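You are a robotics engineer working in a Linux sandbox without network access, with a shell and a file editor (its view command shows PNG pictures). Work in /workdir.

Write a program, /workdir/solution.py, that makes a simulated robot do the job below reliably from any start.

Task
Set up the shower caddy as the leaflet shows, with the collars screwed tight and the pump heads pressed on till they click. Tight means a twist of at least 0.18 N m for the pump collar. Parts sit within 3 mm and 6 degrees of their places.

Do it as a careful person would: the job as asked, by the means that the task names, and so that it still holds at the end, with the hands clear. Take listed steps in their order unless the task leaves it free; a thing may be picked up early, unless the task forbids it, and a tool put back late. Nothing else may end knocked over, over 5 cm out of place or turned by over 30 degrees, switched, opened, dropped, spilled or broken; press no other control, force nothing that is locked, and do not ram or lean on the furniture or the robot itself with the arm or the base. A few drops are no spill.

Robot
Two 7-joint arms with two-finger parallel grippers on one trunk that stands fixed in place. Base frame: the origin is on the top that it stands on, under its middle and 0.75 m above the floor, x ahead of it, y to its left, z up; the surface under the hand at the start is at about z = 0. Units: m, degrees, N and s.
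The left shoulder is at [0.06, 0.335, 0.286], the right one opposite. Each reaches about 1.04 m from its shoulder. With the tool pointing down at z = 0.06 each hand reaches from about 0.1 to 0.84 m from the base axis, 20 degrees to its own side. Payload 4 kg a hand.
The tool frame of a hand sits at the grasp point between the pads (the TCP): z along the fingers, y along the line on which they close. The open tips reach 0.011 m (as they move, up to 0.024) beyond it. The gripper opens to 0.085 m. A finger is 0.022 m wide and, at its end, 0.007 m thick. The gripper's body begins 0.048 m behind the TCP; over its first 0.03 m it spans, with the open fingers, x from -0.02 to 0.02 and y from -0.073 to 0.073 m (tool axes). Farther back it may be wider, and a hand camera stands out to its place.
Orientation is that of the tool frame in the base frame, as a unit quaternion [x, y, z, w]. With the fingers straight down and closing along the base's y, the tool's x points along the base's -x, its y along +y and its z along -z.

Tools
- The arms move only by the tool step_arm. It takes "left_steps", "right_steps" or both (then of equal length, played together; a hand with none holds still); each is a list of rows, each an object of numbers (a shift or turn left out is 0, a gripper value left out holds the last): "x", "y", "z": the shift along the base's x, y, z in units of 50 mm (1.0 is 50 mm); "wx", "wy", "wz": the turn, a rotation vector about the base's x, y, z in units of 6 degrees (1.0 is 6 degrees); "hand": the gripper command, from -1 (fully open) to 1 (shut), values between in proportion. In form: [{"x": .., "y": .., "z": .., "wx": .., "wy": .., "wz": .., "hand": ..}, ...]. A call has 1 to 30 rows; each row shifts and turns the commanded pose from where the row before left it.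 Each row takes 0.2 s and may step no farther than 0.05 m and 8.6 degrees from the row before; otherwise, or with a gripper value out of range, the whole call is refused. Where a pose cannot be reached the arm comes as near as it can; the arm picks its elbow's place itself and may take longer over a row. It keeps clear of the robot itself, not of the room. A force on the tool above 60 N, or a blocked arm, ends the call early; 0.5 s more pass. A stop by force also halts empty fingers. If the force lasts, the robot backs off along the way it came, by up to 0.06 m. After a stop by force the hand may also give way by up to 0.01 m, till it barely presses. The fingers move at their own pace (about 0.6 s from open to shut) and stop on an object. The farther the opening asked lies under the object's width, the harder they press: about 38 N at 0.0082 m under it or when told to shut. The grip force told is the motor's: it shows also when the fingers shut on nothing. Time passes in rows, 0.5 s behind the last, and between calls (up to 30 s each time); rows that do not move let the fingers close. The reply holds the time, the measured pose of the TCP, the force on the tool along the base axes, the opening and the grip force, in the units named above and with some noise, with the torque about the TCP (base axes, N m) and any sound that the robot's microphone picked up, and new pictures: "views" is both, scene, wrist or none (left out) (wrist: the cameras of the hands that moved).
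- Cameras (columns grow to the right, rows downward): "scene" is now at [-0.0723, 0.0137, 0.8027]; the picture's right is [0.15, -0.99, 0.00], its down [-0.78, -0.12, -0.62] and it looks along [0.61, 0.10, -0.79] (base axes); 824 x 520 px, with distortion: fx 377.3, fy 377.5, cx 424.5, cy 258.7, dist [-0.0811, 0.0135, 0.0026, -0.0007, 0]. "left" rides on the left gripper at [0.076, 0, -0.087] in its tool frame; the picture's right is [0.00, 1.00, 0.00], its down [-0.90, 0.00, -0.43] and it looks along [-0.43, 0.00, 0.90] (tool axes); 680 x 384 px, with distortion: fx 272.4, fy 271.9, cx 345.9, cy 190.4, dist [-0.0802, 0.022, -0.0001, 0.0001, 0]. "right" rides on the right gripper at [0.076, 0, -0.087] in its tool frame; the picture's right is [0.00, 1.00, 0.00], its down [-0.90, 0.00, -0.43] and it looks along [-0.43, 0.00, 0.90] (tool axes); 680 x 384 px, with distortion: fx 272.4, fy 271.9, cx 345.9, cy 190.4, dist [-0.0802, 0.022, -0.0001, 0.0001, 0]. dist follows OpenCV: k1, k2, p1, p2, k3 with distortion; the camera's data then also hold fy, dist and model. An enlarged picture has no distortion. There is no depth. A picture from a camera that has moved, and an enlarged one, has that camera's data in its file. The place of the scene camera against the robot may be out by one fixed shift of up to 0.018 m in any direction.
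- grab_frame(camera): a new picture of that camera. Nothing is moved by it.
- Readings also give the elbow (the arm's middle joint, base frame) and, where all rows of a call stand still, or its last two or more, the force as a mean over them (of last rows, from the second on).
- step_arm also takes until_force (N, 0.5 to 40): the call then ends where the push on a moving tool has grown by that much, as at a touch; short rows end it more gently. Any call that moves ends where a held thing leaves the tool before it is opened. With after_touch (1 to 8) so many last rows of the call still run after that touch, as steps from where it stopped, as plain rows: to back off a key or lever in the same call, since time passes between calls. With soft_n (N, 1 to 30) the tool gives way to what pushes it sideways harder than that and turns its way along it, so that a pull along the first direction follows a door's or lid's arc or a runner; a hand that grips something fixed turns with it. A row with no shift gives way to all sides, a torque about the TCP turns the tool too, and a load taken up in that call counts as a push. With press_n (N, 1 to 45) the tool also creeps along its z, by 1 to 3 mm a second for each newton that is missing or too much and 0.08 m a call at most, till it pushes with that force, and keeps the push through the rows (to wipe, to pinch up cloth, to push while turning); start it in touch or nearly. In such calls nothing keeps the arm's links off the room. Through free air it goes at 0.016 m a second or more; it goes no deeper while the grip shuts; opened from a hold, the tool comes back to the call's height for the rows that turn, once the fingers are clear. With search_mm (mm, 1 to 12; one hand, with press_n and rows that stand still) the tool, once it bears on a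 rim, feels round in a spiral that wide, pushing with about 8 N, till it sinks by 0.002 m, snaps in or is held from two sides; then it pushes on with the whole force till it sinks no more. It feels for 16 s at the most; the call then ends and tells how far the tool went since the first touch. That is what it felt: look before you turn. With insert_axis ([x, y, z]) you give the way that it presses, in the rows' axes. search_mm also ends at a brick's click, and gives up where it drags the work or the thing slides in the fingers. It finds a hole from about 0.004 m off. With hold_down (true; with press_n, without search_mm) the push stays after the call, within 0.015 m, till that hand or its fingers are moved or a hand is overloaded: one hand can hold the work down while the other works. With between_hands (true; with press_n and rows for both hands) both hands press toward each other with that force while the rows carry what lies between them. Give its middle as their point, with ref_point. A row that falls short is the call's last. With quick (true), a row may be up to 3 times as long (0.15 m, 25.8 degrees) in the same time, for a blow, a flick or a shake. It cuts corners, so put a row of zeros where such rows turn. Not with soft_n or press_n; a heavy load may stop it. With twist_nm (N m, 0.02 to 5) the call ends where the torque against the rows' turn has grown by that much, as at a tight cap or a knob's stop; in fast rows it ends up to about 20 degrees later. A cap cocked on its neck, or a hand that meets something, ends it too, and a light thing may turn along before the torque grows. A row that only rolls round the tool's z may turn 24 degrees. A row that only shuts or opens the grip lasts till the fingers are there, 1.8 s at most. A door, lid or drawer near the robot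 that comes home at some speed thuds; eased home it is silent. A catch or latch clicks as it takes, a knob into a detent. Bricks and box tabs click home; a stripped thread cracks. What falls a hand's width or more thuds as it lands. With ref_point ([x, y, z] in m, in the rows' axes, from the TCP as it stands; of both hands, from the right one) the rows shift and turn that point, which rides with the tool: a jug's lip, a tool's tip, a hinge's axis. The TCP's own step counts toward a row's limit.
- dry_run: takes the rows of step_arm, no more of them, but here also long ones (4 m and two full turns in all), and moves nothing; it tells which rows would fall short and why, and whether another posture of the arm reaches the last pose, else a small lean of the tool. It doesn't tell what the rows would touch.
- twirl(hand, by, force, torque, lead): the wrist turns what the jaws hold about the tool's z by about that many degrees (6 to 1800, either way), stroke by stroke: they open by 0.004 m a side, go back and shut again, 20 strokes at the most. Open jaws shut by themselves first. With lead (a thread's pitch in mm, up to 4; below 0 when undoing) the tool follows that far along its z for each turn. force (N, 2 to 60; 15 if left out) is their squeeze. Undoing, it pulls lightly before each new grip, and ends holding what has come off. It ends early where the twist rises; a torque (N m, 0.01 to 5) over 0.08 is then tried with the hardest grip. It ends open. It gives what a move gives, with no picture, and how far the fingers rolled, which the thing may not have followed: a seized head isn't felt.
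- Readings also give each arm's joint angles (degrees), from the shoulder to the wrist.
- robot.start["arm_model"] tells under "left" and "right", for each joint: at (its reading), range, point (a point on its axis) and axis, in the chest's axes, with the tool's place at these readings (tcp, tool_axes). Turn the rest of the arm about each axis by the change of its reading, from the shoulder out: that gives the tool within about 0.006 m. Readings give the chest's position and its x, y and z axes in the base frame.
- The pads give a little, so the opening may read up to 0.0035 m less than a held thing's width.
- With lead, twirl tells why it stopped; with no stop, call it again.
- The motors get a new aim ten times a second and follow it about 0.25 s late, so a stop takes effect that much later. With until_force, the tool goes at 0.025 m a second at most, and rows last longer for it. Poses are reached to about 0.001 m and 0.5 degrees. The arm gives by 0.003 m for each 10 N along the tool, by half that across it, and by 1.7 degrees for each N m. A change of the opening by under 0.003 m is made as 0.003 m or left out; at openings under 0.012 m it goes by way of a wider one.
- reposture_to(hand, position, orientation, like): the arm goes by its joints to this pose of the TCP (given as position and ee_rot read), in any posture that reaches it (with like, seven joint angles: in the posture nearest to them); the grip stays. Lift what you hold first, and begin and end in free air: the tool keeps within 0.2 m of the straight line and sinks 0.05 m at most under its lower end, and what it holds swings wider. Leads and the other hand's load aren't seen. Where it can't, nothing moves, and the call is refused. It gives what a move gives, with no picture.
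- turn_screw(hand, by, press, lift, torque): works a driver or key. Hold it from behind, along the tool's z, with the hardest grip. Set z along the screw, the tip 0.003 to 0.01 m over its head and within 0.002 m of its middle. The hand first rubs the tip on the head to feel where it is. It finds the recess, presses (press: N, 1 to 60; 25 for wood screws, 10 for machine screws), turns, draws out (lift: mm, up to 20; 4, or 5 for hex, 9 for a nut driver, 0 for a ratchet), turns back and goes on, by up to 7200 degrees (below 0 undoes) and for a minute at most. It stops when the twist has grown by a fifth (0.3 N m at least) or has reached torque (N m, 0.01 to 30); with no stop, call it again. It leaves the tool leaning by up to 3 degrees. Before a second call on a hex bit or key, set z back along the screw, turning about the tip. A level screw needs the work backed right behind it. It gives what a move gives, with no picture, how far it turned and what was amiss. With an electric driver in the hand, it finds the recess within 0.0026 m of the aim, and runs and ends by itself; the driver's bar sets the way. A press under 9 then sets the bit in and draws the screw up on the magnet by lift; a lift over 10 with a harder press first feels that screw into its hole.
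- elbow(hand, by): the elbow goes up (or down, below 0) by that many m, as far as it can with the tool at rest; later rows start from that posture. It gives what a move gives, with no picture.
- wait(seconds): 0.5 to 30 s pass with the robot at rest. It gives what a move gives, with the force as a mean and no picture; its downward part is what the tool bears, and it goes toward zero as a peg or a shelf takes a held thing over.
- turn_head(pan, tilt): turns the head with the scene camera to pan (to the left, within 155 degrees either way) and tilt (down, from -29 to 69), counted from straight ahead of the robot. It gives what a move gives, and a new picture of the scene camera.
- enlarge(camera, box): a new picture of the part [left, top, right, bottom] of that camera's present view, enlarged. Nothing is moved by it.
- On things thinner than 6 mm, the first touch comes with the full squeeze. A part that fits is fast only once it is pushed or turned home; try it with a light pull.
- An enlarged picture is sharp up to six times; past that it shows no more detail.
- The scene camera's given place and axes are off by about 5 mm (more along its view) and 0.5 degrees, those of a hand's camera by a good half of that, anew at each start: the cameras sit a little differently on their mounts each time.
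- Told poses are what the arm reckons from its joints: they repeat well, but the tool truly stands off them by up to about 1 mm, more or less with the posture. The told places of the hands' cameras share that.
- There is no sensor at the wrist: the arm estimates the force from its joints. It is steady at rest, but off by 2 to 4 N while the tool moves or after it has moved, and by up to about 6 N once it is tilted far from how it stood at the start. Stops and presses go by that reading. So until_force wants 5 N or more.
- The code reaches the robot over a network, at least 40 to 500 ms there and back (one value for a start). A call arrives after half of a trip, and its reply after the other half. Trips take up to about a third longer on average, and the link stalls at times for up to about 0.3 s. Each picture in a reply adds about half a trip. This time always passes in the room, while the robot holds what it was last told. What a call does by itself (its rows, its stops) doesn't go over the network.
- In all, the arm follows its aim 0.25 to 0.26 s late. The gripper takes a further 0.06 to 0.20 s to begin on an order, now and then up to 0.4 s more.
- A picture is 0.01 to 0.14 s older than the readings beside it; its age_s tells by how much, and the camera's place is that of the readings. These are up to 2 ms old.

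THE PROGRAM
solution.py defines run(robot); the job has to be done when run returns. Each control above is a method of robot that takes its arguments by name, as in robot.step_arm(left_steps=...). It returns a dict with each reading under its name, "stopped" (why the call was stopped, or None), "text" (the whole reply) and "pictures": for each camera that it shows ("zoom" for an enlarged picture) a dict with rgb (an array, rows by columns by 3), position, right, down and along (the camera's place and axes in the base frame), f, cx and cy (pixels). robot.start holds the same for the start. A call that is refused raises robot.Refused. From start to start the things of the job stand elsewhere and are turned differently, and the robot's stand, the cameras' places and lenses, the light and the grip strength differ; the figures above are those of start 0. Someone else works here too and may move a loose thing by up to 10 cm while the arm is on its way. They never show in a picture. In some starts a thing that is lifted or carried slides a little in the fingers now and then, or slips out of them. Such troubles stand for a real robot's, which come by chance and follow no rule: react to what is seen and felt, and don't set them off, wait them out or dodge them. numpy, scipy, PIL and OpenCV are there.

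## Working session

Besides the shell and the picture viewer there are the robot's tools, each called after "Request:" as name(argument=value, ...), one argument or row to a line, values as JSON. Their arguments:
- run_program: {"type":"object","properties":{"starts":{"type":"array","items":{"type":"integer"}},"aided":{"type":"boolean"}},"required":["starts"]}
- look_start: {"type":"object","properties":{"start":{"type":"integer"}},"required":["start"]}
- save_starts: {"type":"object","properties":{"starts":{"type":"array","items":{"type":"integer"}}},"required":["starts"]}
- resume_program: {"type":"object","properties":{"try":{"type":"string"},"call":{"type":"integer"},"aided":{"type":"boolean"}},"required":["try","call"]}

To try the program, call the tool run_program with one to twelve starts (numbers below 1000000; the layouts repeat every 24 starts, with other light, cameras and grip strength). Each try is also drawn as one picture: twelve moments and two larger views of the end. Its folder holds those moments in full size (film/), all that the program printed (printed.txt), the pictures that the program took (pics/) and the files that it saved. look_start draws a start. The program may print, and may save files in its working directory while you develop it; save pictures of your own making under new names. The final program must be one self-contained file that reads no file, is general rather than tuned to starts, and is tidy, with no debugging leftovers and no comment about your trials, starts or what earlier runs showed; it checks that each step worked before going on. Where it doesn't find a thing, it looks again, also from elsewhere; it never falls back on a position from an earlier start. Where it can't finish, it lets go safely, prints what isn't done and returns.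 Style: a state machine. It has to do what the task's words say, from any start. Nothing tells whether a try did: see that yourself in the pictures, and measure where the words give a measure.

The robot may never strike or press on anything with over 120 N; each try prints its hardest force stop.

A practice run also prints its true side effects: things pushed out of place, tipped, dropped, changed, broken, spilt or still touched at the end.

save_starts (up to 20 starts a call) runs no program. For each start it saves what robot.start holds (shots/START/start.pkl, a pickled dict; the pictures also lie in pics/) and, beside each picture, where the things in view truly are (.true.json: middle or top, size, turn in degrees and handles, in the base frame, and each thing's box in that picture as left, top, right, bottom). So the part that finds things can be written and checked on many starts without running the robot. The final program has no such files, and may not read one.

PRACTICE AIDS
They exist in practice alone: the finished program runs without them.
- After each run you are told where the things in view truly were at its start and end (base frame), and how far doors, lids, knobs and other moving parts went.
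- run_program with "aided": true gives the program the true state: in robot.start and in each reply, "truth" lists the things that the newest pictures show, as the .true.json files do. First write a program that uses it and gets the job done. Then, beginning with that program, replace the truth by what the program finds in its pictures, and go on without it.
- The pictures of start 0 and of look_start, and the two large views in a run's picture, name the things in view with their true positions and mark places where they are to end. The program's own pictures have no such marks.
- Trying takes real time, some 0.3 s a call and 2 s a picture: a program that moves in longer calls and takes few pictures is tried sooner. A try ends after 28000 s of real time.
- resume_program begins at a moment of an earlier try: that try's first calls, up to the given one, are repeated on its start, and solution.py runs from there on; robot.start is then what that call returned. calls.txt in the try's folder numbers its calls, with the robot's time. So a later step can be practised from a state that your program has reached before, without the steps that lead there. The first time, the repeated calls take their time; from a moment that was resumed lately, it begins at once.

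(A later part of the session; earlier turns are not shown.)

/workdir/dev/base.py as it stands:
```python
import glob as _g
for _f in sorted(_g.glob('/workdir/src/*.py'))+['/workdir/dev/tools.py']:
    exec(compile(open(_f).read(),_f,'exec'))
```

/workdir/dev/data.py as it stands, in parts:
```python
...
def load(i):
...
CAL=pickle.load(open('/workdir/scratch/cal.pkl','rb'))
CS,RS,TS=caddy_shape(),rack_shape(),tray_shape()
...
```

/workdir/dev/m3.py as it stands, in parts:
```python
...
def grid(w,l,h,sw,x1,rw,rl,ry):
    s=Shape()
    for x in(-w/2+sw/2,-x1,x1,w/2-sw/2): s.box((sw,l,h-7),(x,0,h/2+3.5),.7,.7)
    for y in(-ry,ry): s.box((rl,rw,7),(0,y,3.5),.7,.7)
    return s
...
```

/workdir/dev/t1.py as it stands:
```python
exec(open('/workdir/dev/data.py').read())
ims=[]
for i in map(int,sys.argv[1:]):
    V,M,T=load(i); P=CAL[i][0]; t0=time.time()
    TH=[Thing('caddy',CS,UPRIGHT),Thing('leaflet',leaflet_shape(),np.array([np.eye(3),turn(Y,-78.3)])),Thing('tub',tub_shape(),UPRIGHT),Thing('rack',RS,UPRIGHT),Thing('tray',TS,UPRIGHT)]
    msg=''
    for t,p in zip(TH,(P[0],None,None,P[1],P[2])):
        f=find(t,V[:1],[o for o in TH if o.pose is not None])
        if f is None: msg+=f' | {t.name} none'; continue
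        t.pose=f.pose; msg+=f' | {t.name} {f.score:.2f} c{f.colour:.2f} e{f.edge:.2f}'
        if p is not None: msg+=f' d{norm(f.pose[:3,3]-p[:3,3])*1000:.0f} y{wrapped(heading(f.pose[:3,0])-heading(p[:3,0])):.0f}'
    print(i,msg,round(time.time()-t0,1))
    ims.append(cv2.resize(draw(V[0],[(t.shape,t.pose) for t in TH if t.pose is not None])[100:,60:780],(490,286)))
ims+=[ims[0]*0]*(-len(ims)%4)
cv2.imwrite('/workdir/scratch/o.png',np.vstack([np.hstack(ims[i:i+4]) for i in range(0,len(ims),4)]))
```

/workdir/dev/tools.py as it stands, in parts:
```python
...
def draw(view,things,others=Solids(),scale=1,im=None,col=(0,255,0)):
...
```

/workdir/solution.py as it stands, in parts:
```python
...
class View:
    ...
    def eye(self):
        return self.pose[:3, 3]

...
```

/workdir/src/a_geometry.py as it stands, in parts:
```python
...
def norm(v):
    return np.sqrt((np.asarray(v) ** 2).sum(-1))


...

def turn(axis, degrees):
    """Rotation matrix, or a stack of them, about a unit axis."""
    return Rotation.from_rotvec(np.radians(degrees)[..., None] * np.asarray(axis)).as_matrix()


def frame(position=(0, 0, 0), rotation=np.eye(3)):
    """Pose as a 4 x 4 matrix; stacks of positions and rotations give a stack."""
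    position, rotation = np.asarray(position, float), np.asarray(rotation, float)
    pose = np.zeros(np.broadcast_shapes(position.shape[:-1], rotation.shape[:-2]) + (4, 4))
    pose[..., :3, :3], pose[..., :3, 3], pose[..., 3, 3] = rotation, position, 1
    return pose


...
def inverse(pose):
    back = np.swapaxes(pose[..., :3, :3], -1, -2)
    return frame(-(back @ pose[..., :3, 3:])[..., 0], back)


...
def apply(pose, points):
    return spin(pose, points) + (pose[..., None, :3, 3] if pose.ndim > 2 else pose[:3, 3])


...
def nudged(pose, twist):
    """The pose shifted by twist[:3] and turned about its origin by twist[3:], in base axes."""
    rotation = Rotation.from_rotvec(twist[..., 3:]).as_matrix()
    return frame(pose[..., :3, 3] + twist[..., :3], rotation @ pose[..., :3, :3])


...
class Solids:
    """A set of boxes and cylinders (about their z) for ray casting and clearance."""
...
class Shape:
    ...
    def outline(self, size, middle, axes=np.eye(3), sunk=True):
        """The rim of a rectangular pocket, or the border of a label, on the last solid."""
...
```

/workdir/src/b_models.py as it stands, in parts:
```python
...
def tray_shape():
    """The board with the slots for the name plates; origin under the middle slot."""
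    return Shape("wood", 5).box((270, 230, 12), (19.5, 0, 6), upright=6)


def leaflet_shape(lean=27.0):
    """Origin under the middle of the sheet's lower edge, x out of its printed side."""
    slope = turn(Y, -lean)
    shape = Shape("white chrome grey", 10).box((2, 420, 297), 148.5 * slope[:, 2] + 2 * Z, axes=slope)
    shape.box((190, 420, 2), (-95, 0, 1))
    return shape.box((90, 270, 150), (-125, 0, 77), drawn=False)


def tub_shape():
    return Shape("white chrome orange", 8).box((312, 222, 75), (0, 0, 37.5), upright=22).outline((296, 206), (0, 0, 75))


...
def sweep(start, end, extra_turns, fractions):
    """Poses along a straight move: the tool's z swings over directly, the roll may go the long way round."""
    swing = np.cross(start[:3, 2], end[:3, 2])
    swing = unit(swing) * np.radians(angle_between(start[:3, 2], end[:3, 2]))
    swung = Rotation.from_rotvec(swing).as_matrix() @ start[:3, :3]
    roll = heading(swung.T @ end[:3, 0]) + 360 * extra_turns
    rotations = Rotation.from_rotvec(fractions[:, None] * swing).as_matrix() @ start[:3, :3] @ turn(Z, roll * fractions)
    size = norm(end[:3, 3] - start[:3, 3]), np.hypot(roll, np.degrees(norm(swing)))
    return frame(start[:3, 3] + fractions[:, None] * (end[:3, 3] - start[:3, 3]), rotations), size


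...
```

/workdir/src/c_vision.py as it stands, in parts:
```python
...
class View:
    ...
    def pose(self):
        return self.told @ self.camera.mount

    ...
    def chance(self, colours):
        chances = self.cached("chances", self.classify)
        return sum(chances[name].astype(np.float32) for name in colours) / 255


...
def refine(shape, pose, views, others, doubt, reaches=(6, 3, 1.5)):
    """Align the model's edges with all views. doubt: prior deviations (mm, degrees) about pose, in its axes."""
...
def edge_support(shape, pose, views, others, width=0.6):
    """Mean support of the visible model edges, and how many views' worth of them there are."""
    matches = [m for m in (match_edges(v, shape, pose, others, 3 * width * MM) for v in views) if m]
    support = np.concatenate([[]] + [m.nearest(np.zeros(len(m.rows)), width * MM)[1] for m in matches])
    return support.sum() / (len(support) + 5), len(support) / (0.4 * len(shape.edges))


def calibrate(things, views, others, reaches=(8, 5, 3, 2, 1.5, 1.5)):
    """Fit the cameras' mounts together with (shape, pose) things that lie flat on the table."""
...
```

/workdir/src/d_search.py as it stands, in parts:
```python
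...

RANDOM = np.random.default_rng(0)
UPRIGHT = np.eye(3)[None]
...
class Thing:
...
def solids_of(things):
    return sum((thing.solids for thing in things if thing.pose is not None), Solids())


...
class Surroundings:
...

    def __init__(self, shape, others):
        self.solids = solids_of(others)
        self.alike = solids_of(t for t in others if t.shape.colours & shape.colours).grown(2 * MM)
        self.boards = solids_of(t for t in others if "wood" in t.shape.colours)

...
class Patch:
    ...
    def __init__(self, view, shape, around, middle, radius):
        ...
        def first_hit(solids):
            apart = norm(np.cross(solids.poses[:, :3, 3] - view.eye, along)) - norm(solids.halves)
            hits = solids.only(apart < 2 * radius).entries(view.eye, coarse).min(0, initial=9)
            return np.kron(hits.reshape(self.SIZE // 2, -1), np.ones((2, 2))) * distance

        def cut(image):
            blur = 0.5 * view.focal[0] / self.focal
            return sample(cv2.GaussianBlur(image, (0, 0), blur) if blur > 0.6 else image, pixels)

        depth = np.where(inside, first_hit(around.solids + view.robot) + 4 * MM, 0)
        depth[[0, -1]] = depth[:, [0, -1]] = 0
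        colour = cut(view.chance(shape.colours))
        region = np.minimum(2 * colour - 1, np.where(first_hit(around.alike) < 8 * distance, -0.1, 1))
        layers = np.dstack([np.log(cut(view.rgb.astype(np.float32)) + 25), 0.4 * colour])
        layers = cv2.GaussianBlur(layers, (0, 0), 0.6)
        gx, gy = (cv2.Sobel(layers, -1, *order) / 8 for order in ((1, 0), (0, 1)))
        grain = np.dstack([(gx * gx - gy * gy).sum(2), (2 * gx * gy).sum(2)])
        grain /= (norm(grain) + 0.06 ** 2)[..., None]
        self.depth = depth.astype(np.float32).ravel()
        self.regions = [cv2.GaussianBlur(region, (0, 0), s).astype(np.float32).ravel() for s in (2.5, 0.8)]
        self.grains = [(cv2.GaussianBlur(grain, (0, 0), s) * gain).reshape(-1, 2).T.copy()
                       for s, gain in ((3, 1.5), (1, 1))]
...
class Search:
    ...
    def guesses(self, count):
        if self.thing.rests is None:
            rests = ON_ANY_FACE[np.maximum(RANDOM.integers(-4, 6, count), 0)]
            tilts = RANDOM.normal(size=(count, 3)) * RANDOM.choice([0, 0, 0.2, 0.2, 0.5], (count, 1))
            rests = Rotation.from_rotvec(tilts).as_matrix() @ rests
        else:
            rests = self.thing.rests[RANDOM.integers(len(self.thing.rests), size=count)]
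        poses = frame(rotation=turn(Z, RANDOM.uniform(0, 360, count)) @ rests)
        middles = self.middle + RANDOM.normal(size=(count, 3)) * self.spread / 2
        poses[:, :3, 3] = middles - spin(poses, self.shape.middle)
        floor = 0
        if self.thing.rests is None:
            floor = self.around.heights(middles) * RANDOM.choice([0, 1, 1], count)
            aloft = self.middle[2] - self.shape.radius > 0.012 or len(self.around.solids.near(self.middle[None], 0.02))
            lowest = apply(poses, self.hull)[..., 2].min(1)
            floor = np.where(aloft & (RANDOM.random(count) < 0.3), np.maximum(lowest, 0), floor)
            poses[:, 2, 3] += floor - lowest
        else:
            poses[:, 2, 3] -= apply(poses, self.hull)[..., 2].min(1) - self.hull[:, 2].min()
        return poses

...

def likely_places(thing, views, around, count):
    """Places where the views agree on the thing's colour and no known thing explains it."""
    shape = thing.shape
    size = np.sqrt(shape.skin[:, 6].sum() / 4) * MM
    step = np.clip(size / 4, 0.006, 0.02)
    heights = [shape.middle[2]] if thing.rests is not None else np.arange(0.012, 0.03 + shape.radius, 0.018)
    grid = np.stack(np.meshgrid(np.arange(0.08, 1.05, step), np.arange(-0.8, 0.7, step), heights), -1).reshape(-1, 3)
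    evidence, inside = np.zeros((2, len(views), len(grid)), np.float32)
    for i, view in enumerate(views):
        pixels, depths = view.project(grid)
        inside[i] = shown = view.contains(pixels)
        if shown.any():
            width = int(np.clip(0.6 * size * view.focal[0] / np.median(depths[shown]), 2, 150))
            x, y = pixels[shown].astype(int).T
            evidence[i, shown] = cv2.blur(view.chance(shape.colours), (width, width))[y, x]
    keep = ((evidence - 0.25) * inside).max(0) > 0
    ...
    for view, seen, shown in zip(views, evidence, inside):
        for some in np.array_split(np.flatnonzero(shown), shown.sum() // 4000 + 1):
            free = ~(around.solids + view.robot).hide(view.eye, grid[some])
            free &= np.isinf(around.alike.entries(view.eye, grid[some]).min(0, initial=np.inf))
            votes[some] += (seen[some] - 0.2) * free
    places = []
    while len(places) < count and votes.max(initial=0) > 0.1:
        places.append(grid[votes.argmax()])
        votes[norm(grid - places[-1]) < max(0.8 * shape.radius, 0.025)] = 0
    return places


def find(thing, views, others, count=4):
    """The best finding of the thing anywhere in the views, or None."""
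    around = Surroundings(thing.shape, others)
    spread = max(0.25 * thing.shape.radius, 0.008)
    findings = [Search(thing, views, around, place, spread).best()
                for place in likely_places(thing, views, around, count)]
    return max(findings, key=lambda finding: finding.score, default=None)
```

View /workdir/scratch/o.png

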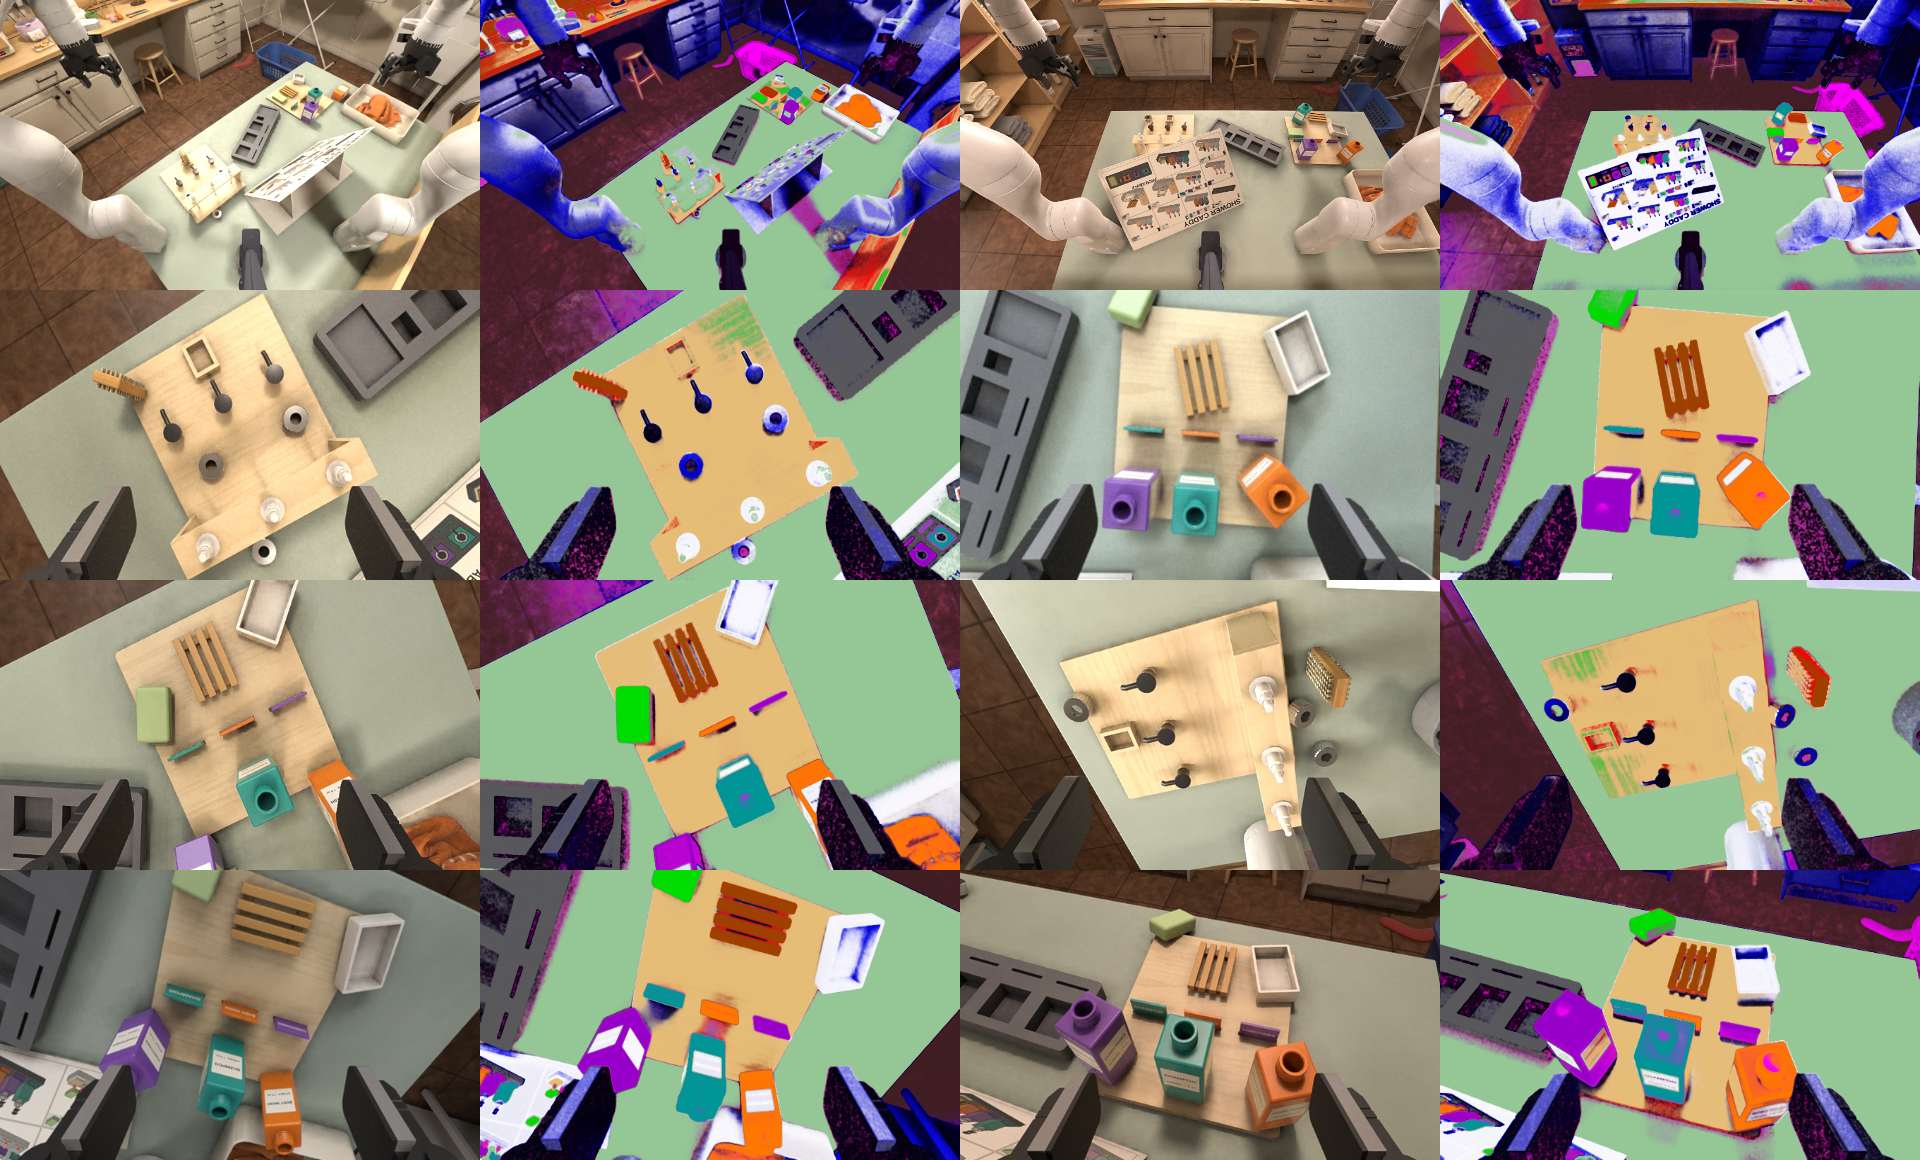

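```bash
cd /workdir; python3 - <<'E'
s=open('src/a_geometry.py').read()
s=s.replace('''def turn(axis, degrees):
    """Rotation matrix, or a stack of them, about a unit axis."""
    return Rotation.from_rotvec(np.radians(degrees)[..., None] * np.asarray(axis)).as_matrix()
''','''def rotation_of(vector):
    """Rotation matrix, or a stack of them, from rotation vectors."""
    return Rotation.from_rotvec(vector.reshape(-1, 3)).as_matrix().reshape(vector.shape + (3,))


def turn(axis, degrees):
    return rotation_of(np.radians(degrees)[..., None] * np.asarray(axis))
''')
s=s.replace('''    rotation = Rotation.from_rotvec(twist[..., 3:]).as_matrix()
    return frame(pose[..., :3, 3] + twist[..., :3], rotation @ pose[..., :3, :3])''','''    return frame(pose[..., :3, 3] + twist[..., :3], rotation_of(twist[..., 3:]) @ pose[..., :3, :3])''')
open('src/a_geometry.py','w').write(s)
s=open('src/b_models.py').read()
s=s.replace("Rotation.from_rotvec(swing).as_matrix()","rotation_of(swing)").replace("Rotation.from_rotvec(fractions[:, None] * swing).as_matrix()","rotation_of(fractions[:, None] * swing)")
open('src/b_models.py','w').write(s)
s=open('src/d_search.py').read()
s=s.replace("Rotation.from_rotvec(tilts).as_matrix()","rotation_of(tilts)")
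open('src/d_search.py','w').write(s)
E
rm scratch/o.png; python3 dev/t1.py 0 1 2 3 4 5 6 7 8 9 10 11
```

```text
0  | caddy 2.01 c0.60 e0.62 d13 y1 | leaflet 0.63 c0.08 e0.34 | tub 1.05 c0.05 e0.57 | rack 0.29 c-0.13 e0.26 d688 y-178 | tray 0.43 c-0.17 e0.44 d605 y175 0.8
1  | caddy 1.50 c0.41 e0.60 d20 y1 | leaflet 0.43 c-0.25 e0.47 | tub 0.33 c-0.51 e0.44 | rack 0.19 c-0.25 e0.28 d19 y2 | tray 0.35 c-0.17 e0.32 d36 y-172 0.9
2  | caddy 1.79 c0.68 e0.58 d3 y0 | leaflet 0.90 c0.19 e0.54 | tub 0.38 c-0.19 e0.32 | rack 1.73 c0.66 e0.40 d7 y-2 | tray 1.29 c0.26 e0.44 d34 y-179 0.9
3  | caddy 1.82 c0.60 e0.60 d27 y-1 | leaflet 1.39 c0.54 e0.63 | tub 0.62 c0.05 e0.52 | rack 1.64 c0.66 e0.39 d28 y0 | tray 0.99 c0.11 e0.43 d58 y180 1.0
4  | caddy 1.88 c0.50 e0.63 d12 y-1 | leaflet 1.32 c0.63 e0.54 | tub 0.52 c-0.36 e0.51 | rack 1.75 c0.66 e0.42 d16 y-0 | tray 0.78 c-0.03 e0.45 d4 y4 0.9
5  | caddy 2.00 c0.61 e0.63 d15 y-1 | leaflet 1.02 c0.26 e0.41 | tub 1.13 c0.21 e0.56 | rack 1.62 c0.49 e0.41 d15 y-1 | tray 0.69 c-0.22 e0.60 d649 y-1 0.9
6  | caddy 1.76 c0.39 e0.62 d28 y-0 | leaflet 0.95 c0.18 e0.45 | tub 1.02 c0.02 e0.55 | rack 1.94 c0.79 e0.42 d25 y1 | tray 0.66 c-0.19 e0.63 d625 y175 1.0
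7  | caddy 2.00 c0.62 e0.66 d21 y1 | leaflet 1.38 c0.66 e0.55 | tub 0.65 c-0.14 e0.39 | rack 1.49 c0.68 e0.30 d26 y-3 | tray 0.60 c-0.13 e0.44 d14 y-1 0.9
8  | caddy 1.54 c0.31 e0.61 d8 y1 | leaflet 0.91 c0.17 e0.57 | tub 0.42 c-0.71 e0.44 | rack 1.80 c0.64 e0.42 d6 y-0 | tray 1.24 c0.24 e0.46 d9 y1 0.9
9  | caddy 1.55 c0.28 e0.59 d18 y0 | leaflet 1.48 c0.59 e0.26 | tub 0.47 c0.35 e0.50 | rack 0.72 c0.35 e0.28 d15 y-0 | tray 0.95 c0.05 e0.48 d20 y-1 0.8
10  | caddy 1.82 c0.60 e0.62 d11 y0 | leaflet 1.32 c0.58 e0.45 | tub 1.06 c0.24 e0.51 | rack 1.92 c0.72 e0.47 d7 y-1 | tray 0.83 c-0.13 e0.66 d633 y-177 1.1
11  | caddy 2.07 c0.58 e0.63 d8 y-1 | leaflet 1.51 c0.33 e0.50 | tub 0.55 c-0.34 e0.37 | rack 1.84 c0.67 e0.44 d13 y1 | tray 0.64 c0.09 e0.28 d20 y-88 1.0
```

View /workdir/scratch/o.png

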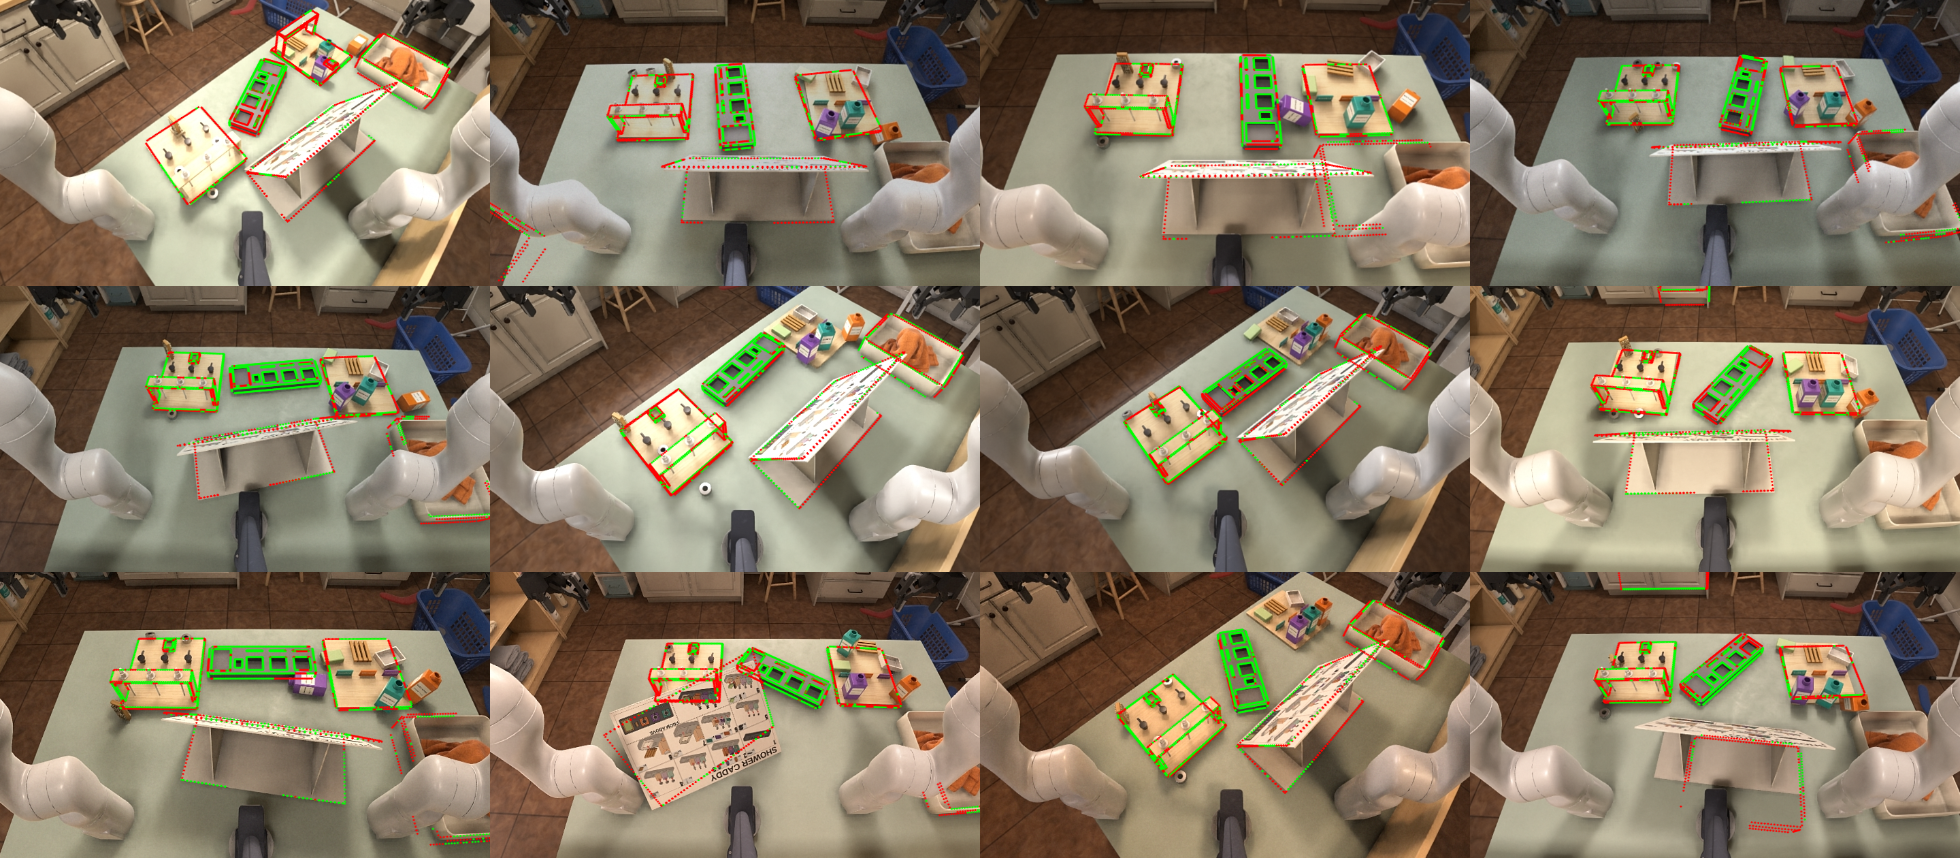

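```bash
cd /workdir; python3 - <<'E'
s=open('src/d_search.py').read()
s=s.replace('''        region = np.minimum(2 * colour - 1, np.where(first_hit(around.alike) < 8 * distance, -0.1, 1))
''','''        ground = cut(view.chance(BACKGROUND - shape.colours))
        region = colour - ground - around.doubt * (1 - colour - ground)
        region = np.minimum(region, np.where(first_hit(around.alike) < 8 * distance, -0.1, 1))
''')
s=s.replace('''RANDOM = np''','''BACKGROUND = frozenset(("table", "wood", "floor", "other"))
RANDOM = np''')
s=s.replace('''    def __init__(self, shape, others):
        self.solids''','''    def __init__(self, shape, others):
        self.doubt = 0.1 if "wood" in shape.colours else 0.5  # how much another part's colour speaks against
        self.solids''')
s=s.replace('''def likely_places(thing, views, around, count):''','''class Table:
    """The outline of the table top, from a picture that shows it whole."""

    def __init__(self, view):
        mask = cv2.morphologyEx((view.chance(["table"]) > 0.6).astype(np.uint8), cv2.MORPH_OPEN, np.ones((7, 7)))
        patches = cv2.findContours(mask, cv2.RETR_EXTERNAL, cv2.CHAIN_APPROX_SIMPLE)[0]
        largest = max(map(cv2.contourArea, patches))
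        rays = view.rays(np.vstack([p[:, 0] for p in patches if cv2.contourArea(p) > 0.03 * largest]).astype(float))
        rays = rays[rays[:, 2] < -0.2]
        self.sides = ConvexHull((view.eye - rays * view.eye[2] / rays[:, 2:])[:, :2]).equations

    def inset(self, points):
        """How far each point lies inside the outline."""
        return -(points[..., :2] @ self.sides[:, :2].T + self.sides[:, 2]).max(-1)


def likely_places(thing, views, around, table, count):''')
s=s.replace('''    evidence, inside = np.zeros''','''    grid = grid[table.inset(grid) > (-0.04 if thing.rests is None else 0.03)]
    evidence, inside = np.zeros''')
s=s.replace("def find(thing, views, others, count=4):","def find(thing, views, others, table, count=4):").replace("likely_places(thing, views, around, count)]","likely_places(thing, views, around, table, count)]")
s=s.replace("np.arange(-0.8, 0.7, step)","np.arange(-0.85, 0.75, step)").replace("np.arange(0.08, 1.05, step)","np.arange(0.05, 1.1, step)")
s=s.replace("max(0.8 * shape.radius, 0.025)","np.clip(0.8 * shape.radius, 0.025, 0.09)")
open('src/d_search.py','w').write(s)
s=open('src/b_models.py').read()
s=s.replace('''slots for the name plates; origin under the middle slot."""''','''slots for the name plates."""''').replace("(19.5, 0, 6), upright=6","(0, 0, 6), upright=6")
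open('src/b_models.py','w').write(s)
E
cat > dev/t2.py <<'E'
exec(open('/workdir/dev/data.py').read())
ims=[]; FIX={}
for i in map(int,sys.argv[1:]):
    V,M,T=load(i); P=CAL[i][0]; t0=time.time(); W=V[1:]
    cad,rack,tray,leaf,tub=TH=[Thing('caddy',CS,UPRIGHT),Thing('rack',RS,UPRIGHT),Thing('tray',TS,UPRIGHT),Thing('leaflet',leaflet_shape(),np.array([np.eye(3),turn(Y,-78.3)])),Thing('tub',tub_shape(),UPRIGHT)]
    tab=Table(V[0]); msg=''
    for t in TH[:3]:
        f=find(t,V[:1],[o for o in TH if o.pose is not None],tab,5); t.pose=f.pose
    first=cad.pose; msg+=str([int(norm(t.middle-apply(p,t.shape.middle))*1000) for t,p in zip(TH,P)])
    for t in TH: t.pose=None
    for t,p in zip(TH[:3],P):
        f=find(t,W,[o for o in TH if o.pose is not None],tab,4); t.pose=f.pose
        msg+=f' | {t.name} {f.score:.1f} c{f.colour:.1f} e{f.edge:.1f}'
        if t is not tray: msg+=f' d{norm(f.pose[:3,3]-p[:3,3])*1000:.0f}'
    for t,p in zip(TH,calibrate([(t.shape,t.pose) for t in TH[:3]],W,Solids())): t.pose=p
    v=V[0]; v.camera.mount[:]=inverse(v.told)@cad.pose@inverse(first)@v.told
    v.camera.mount[:3,:3]=np.eye(3); v.camera.mount[:3,3]=v.told[:3,:3].T@(cad.pose[:3,3]-first[:3,3])
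    calibrate([(t.shape,t.pose) for t in TH[:3]],V,Solids(),(16,12,8,5,3))
    msg+=f' scene{(v.camera.mount[:3,3]*1e3).round()} {edge_support(CS,cad.pose,[v],Solids(),1)[0]:.2f}'
    tab=Table(v)
    for t in (leaf,tub):
        f=find(t,V,[o for o in TH if o.pose is not None],tab,6)
        if f is None: continue
        t.pose=refine(t.shape,f.pose,V,solids_of(TH),(20,20,1,.5,8 if f.pose[2,2]<.9 else .5,5),(20,10,6,4)); msg+=f' | {t.name} {f.score:.1f} c{f.colour:.1f} e{f.edge:.1f}'
    print(i,msg,round(time.time()-t0,1))
    FIX[i]=([t.pose for t in TH],{k:c.mount for k,c in M.items()},tab.sides)
    im=draw(V[0],[(t.shape,t.pose) for t in TH if t.pose is not None])
    ims.append(cv2.resize(im[100:,60:824],(330,190)))
ims+=[ims[0]*0]*(-len(ims)%6)
cv2.imwrite('/workdir/scratch/o.png',np.vstack([np.hstack(ims[i:i+6]) for i in range(0,len(ims),6)]))
if len(FIX)==24: pickle.dump(FIX,open('/workdir/scratch/fix.pkl','wb'))
E
rm scratch/o.png; python3 dev/t2.py $(seq 0 23)
```

```text
0 [10, 649, 606] | caddy 5.0 c0.6 e0.6 d1 | rack 3.1 c0.7 e0.4 d2 | tray 2.9 c0.4 e0.6 scene[-3. -0. -3.] 0.68 | leaflet 2.5 c0.8 e-0.0 | tub 0.9 c0.1 e0.6 10.3
1 [17, 17, 14] | caddy 5.8 c0.7 e0.6 d2 | rack 3.3 c0.7 e0.4 d3 | tray 2.6 c0.5 e0.5 scene[ 2. -3.  5.] 0.71 | leaflet 1.2 c0.2 e0.5 | tub 0.6 c0.1 e0.5 10.0
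2 [2, 6, 18] | caddy 4.4 c0.6 e0.6 d2 | rack 2.5 c0.8 e0.4 d2 | tray 3.2 c0.6 e0.4 scene[-0. -1. 11.] 0.60 | leaflet 1.1 c0.3 e0.6 | tub 0.5 c0.3 e0.5 10.5
3 [28, 26, 39] | caddy 5.8 c0.7 e0.6 d1 | rack 2.9 c0.8 e0.4 d2 | tray 3.1 c0.5 e0.4 scene[ 0.  6. -6.] 0.71 | leaflet 1.7 c0.6 e0.6 | tub 0.5 c0.3 e0.5 10.7
4 [11, 16, 25] | caddy 5.4 c0.7 e0.6 d1 | rack 3.0 c0.8 e0.4 d2 | tray 2.5 c0.5 e0.5 scene[-1.  3. -5.] 0.76 | leaflet 1.4 c0.6 e0.6 | tub 0.7 c0.2 e0.5 9.7
5 [16, 14, 4] | caddy 5.8 c0.7 e0.6 d1 | rack 3.4 c0.8 e0.4 d4 | tray 2.4 c0.4 e0.5 scene[-3. -3.  6.] 0.72 | leaflet 1.3 c0.4 e0.5 | tub 1.0 c0.5 e0.5 10.1
6 [27, 21, 38] | caddy 5.0 c0.6 e0.6 d2 | rack 3.2 c0.8 e0.4 d3 | tray 2.1 c0.4 e0.4 scene[-0.  7. -7.] 0.75 | leaflet 2.3 c0.7 e0.3 | tub 0.8 c0.4 e0.5 11.9
7 [23, 28, 36] | caddy 5.7 c0.7 e0.7 d1 | rack 2.9 c0.8 e0.4 d2 | tray 2.8 c0.4 e0.5 scene[1. 5. 1.] 0.82 | leaflet 1.7 c0.5 e0.6 | tub 0.6 c0.2 e0.4 10.2
8 [7, 6, 15] | caddy 5.0 c0.7 e0.6 d2 | rack 3.2 c0.8 e0.4 d1 | tray 3.0 c0.6 e0.5 scene[-1. -2.  5.] 0.76 | leaflet 1.5 c0.3 e0.1 | tub 0.5 c-0.6 e0.2 10.6
9 [17, 671, 670] | caddy 5.6 c0.7 e0.6 d1 | rack 2.0 c0.6 e0.3 d2 | tray 2.7 c0.5 e0.4 scene[-2. -3.  5.] 0.73 | leaflet 1.3 c0.5 e0.3 | tub 0.5 c0.4 e0.4 10.9
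10 [10, 7, 12] | caddy 5.0 c0.6 e0.6 d1 | rack 3.2 c0.8 e0.5 d2 | tray 2.3 c0.3 e0.5 scene[-3. -1.  5.] 0.70 | leaflet 1.9 c0.6 e0.5 | tub 0.9 c0.4 e0.5 9.7
11 [9, 14, 55] | caddy 5.0 c0.6 e0.6 d2 | rack 3.3 c0.8 e0.5 d2 | tray 2.6 c0.5 e0.4 scene[ 2. -2.  8.] 0.70 | leaflet 1.4 c0.5 e0.5 | tub 0.6 c0.2 e0.5 10.4
12 [8, 10, 7] | caddy 5.3 c0.6 e0.6 d1 | rack 2.9 c0.8 e0.4 d2 | tray 3.9 c0.7 e0.6 scene[ 1. -3.  9.] 0.49 | leaflet 1.7 c0.6 e0.5 | tub 0.6 c-0.3 e0.5 10.6
13 [17, 657, 627] | caddy 5.7 c0.7 e0.6 d1 | rack 2.7 c0.7 e0.4 d2 | tray 3.5 c0.5 e0.4 scene[-6. -1.  8.] 0.76 | leaflet 1.3 c0.4 e0.5 | tub 0.3 c0.1 e0.4 10.4
14 [8, 1, 23] | caddy 4.9 c0.6 e0.6 d1 | rack 3.3 c0.7 e0.5 d1 | tray 2.9 c0.5 e0.5 scene[-1. -1.  5.] 0.79 | leaflet 4.2 c0.7 e-0.0 | tub 0.7 c0.3 e0.4 9.2
15 [3, 8, 23] | caddy 5.6 c0.6 e0.7 d1 | rack 2.8 c0.8 e0.4 d1 | tray 3.0 c0.6 e0.3 scene[ 4.  2. -1.] 0.77 | leaflet 1.4 c0.6 e0.4 | tub 1.0 c0.4 e0.6 11.2
16 [3, 4, 11] | caddy 5.5 c0.7 e0.6 d1 | rack 3.0 c0.8 e0.4 d3 | tray 2.9 c0.6 e0.5 scene[-1. -0.  4.] 0.79 | leaflet 1.5 c0.7 e0.5 | tub 0.6 c-0.1 e0.5 10.8
17 [20, 17, 36] | caddy 5.6 c0.6 e0.6 d1 | rack 3.1 c0.8 e0.4 d3 | tray 2.7 c0.5 e0.5 scene[ 3.  5. -6.] 0.78 | leaflet 1.1 c0.4 e0.5 | tub 1.1 c0.3 e0.5 10.1
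18 [22, 20, 48] | caddy 5.2 c0.7 e0.6 d2 | rack 3.5 c0.8 e0.4 d1 | tray 3.4 c0.6 e0.5 scene[ 5.  4. -5.] 0.80 | leaflet 1.2 c0.4 e0.4 | tub 1.0 c0.3 e0.5 10.3
19 [12, 8, 26] | caddy 4.7 c0.6 e0.6 d1 | rack 2.7 c0.8 e0.4 d1 | tray 2.7 c0.6 e0.3 scene[-3.  0.  6.] 0.73 | leaflet 2.1 c0.7 e0.5 | tub 0.9 c0.2 e0.5 10.9
20 [7, 9, 10] | caddy 5.4 c0.7 e0.7 d1 | rack 2.7 c0.8 e0.5 d1 | tray 3.1 c0.4 e0.5 scene[ 1. -2.  6.] 0.66 | leaflet 1.7 c0.6 e0.6 | tub 0.7 c0.2 e0.5 10.8
21 [5, 3, 22] | caddy 5.2 c0.7 e0.6 d2 | rack 3.2 c0.8 e0.4 d1 | tray 2.4 c0.4 e0.4 scene[ 0. -1.  5.] 0.70 | leaflet 1.6 c0.5 e0.5 | tub 0.9 c0.3 e0.5 11.1
22 [26, 30, 35] | caddy 5.7 c0.7 e0.7 d1 | rack 3.2 c0.8 e0.4 d3 | tray 3.5 c0.3 e0.5 scene[5. 3. 0.] 0.79 | leaflet 1.0 c0.2 e0.5 | tub 0.6 c0.2 e0.5 10.8
23 [17, 18, 14] | caddy 5.3 c0.7 e0.6 d2 | rack 3.1 c0.7 e0.4 d3 | tray 2.5 c0.4 e0.5 scene[ 2. -3. 11.] 0.81 | leaflet 1.3 c0.3 e0.5 | tub 0.5 c0.4 e0.4 10.4
```

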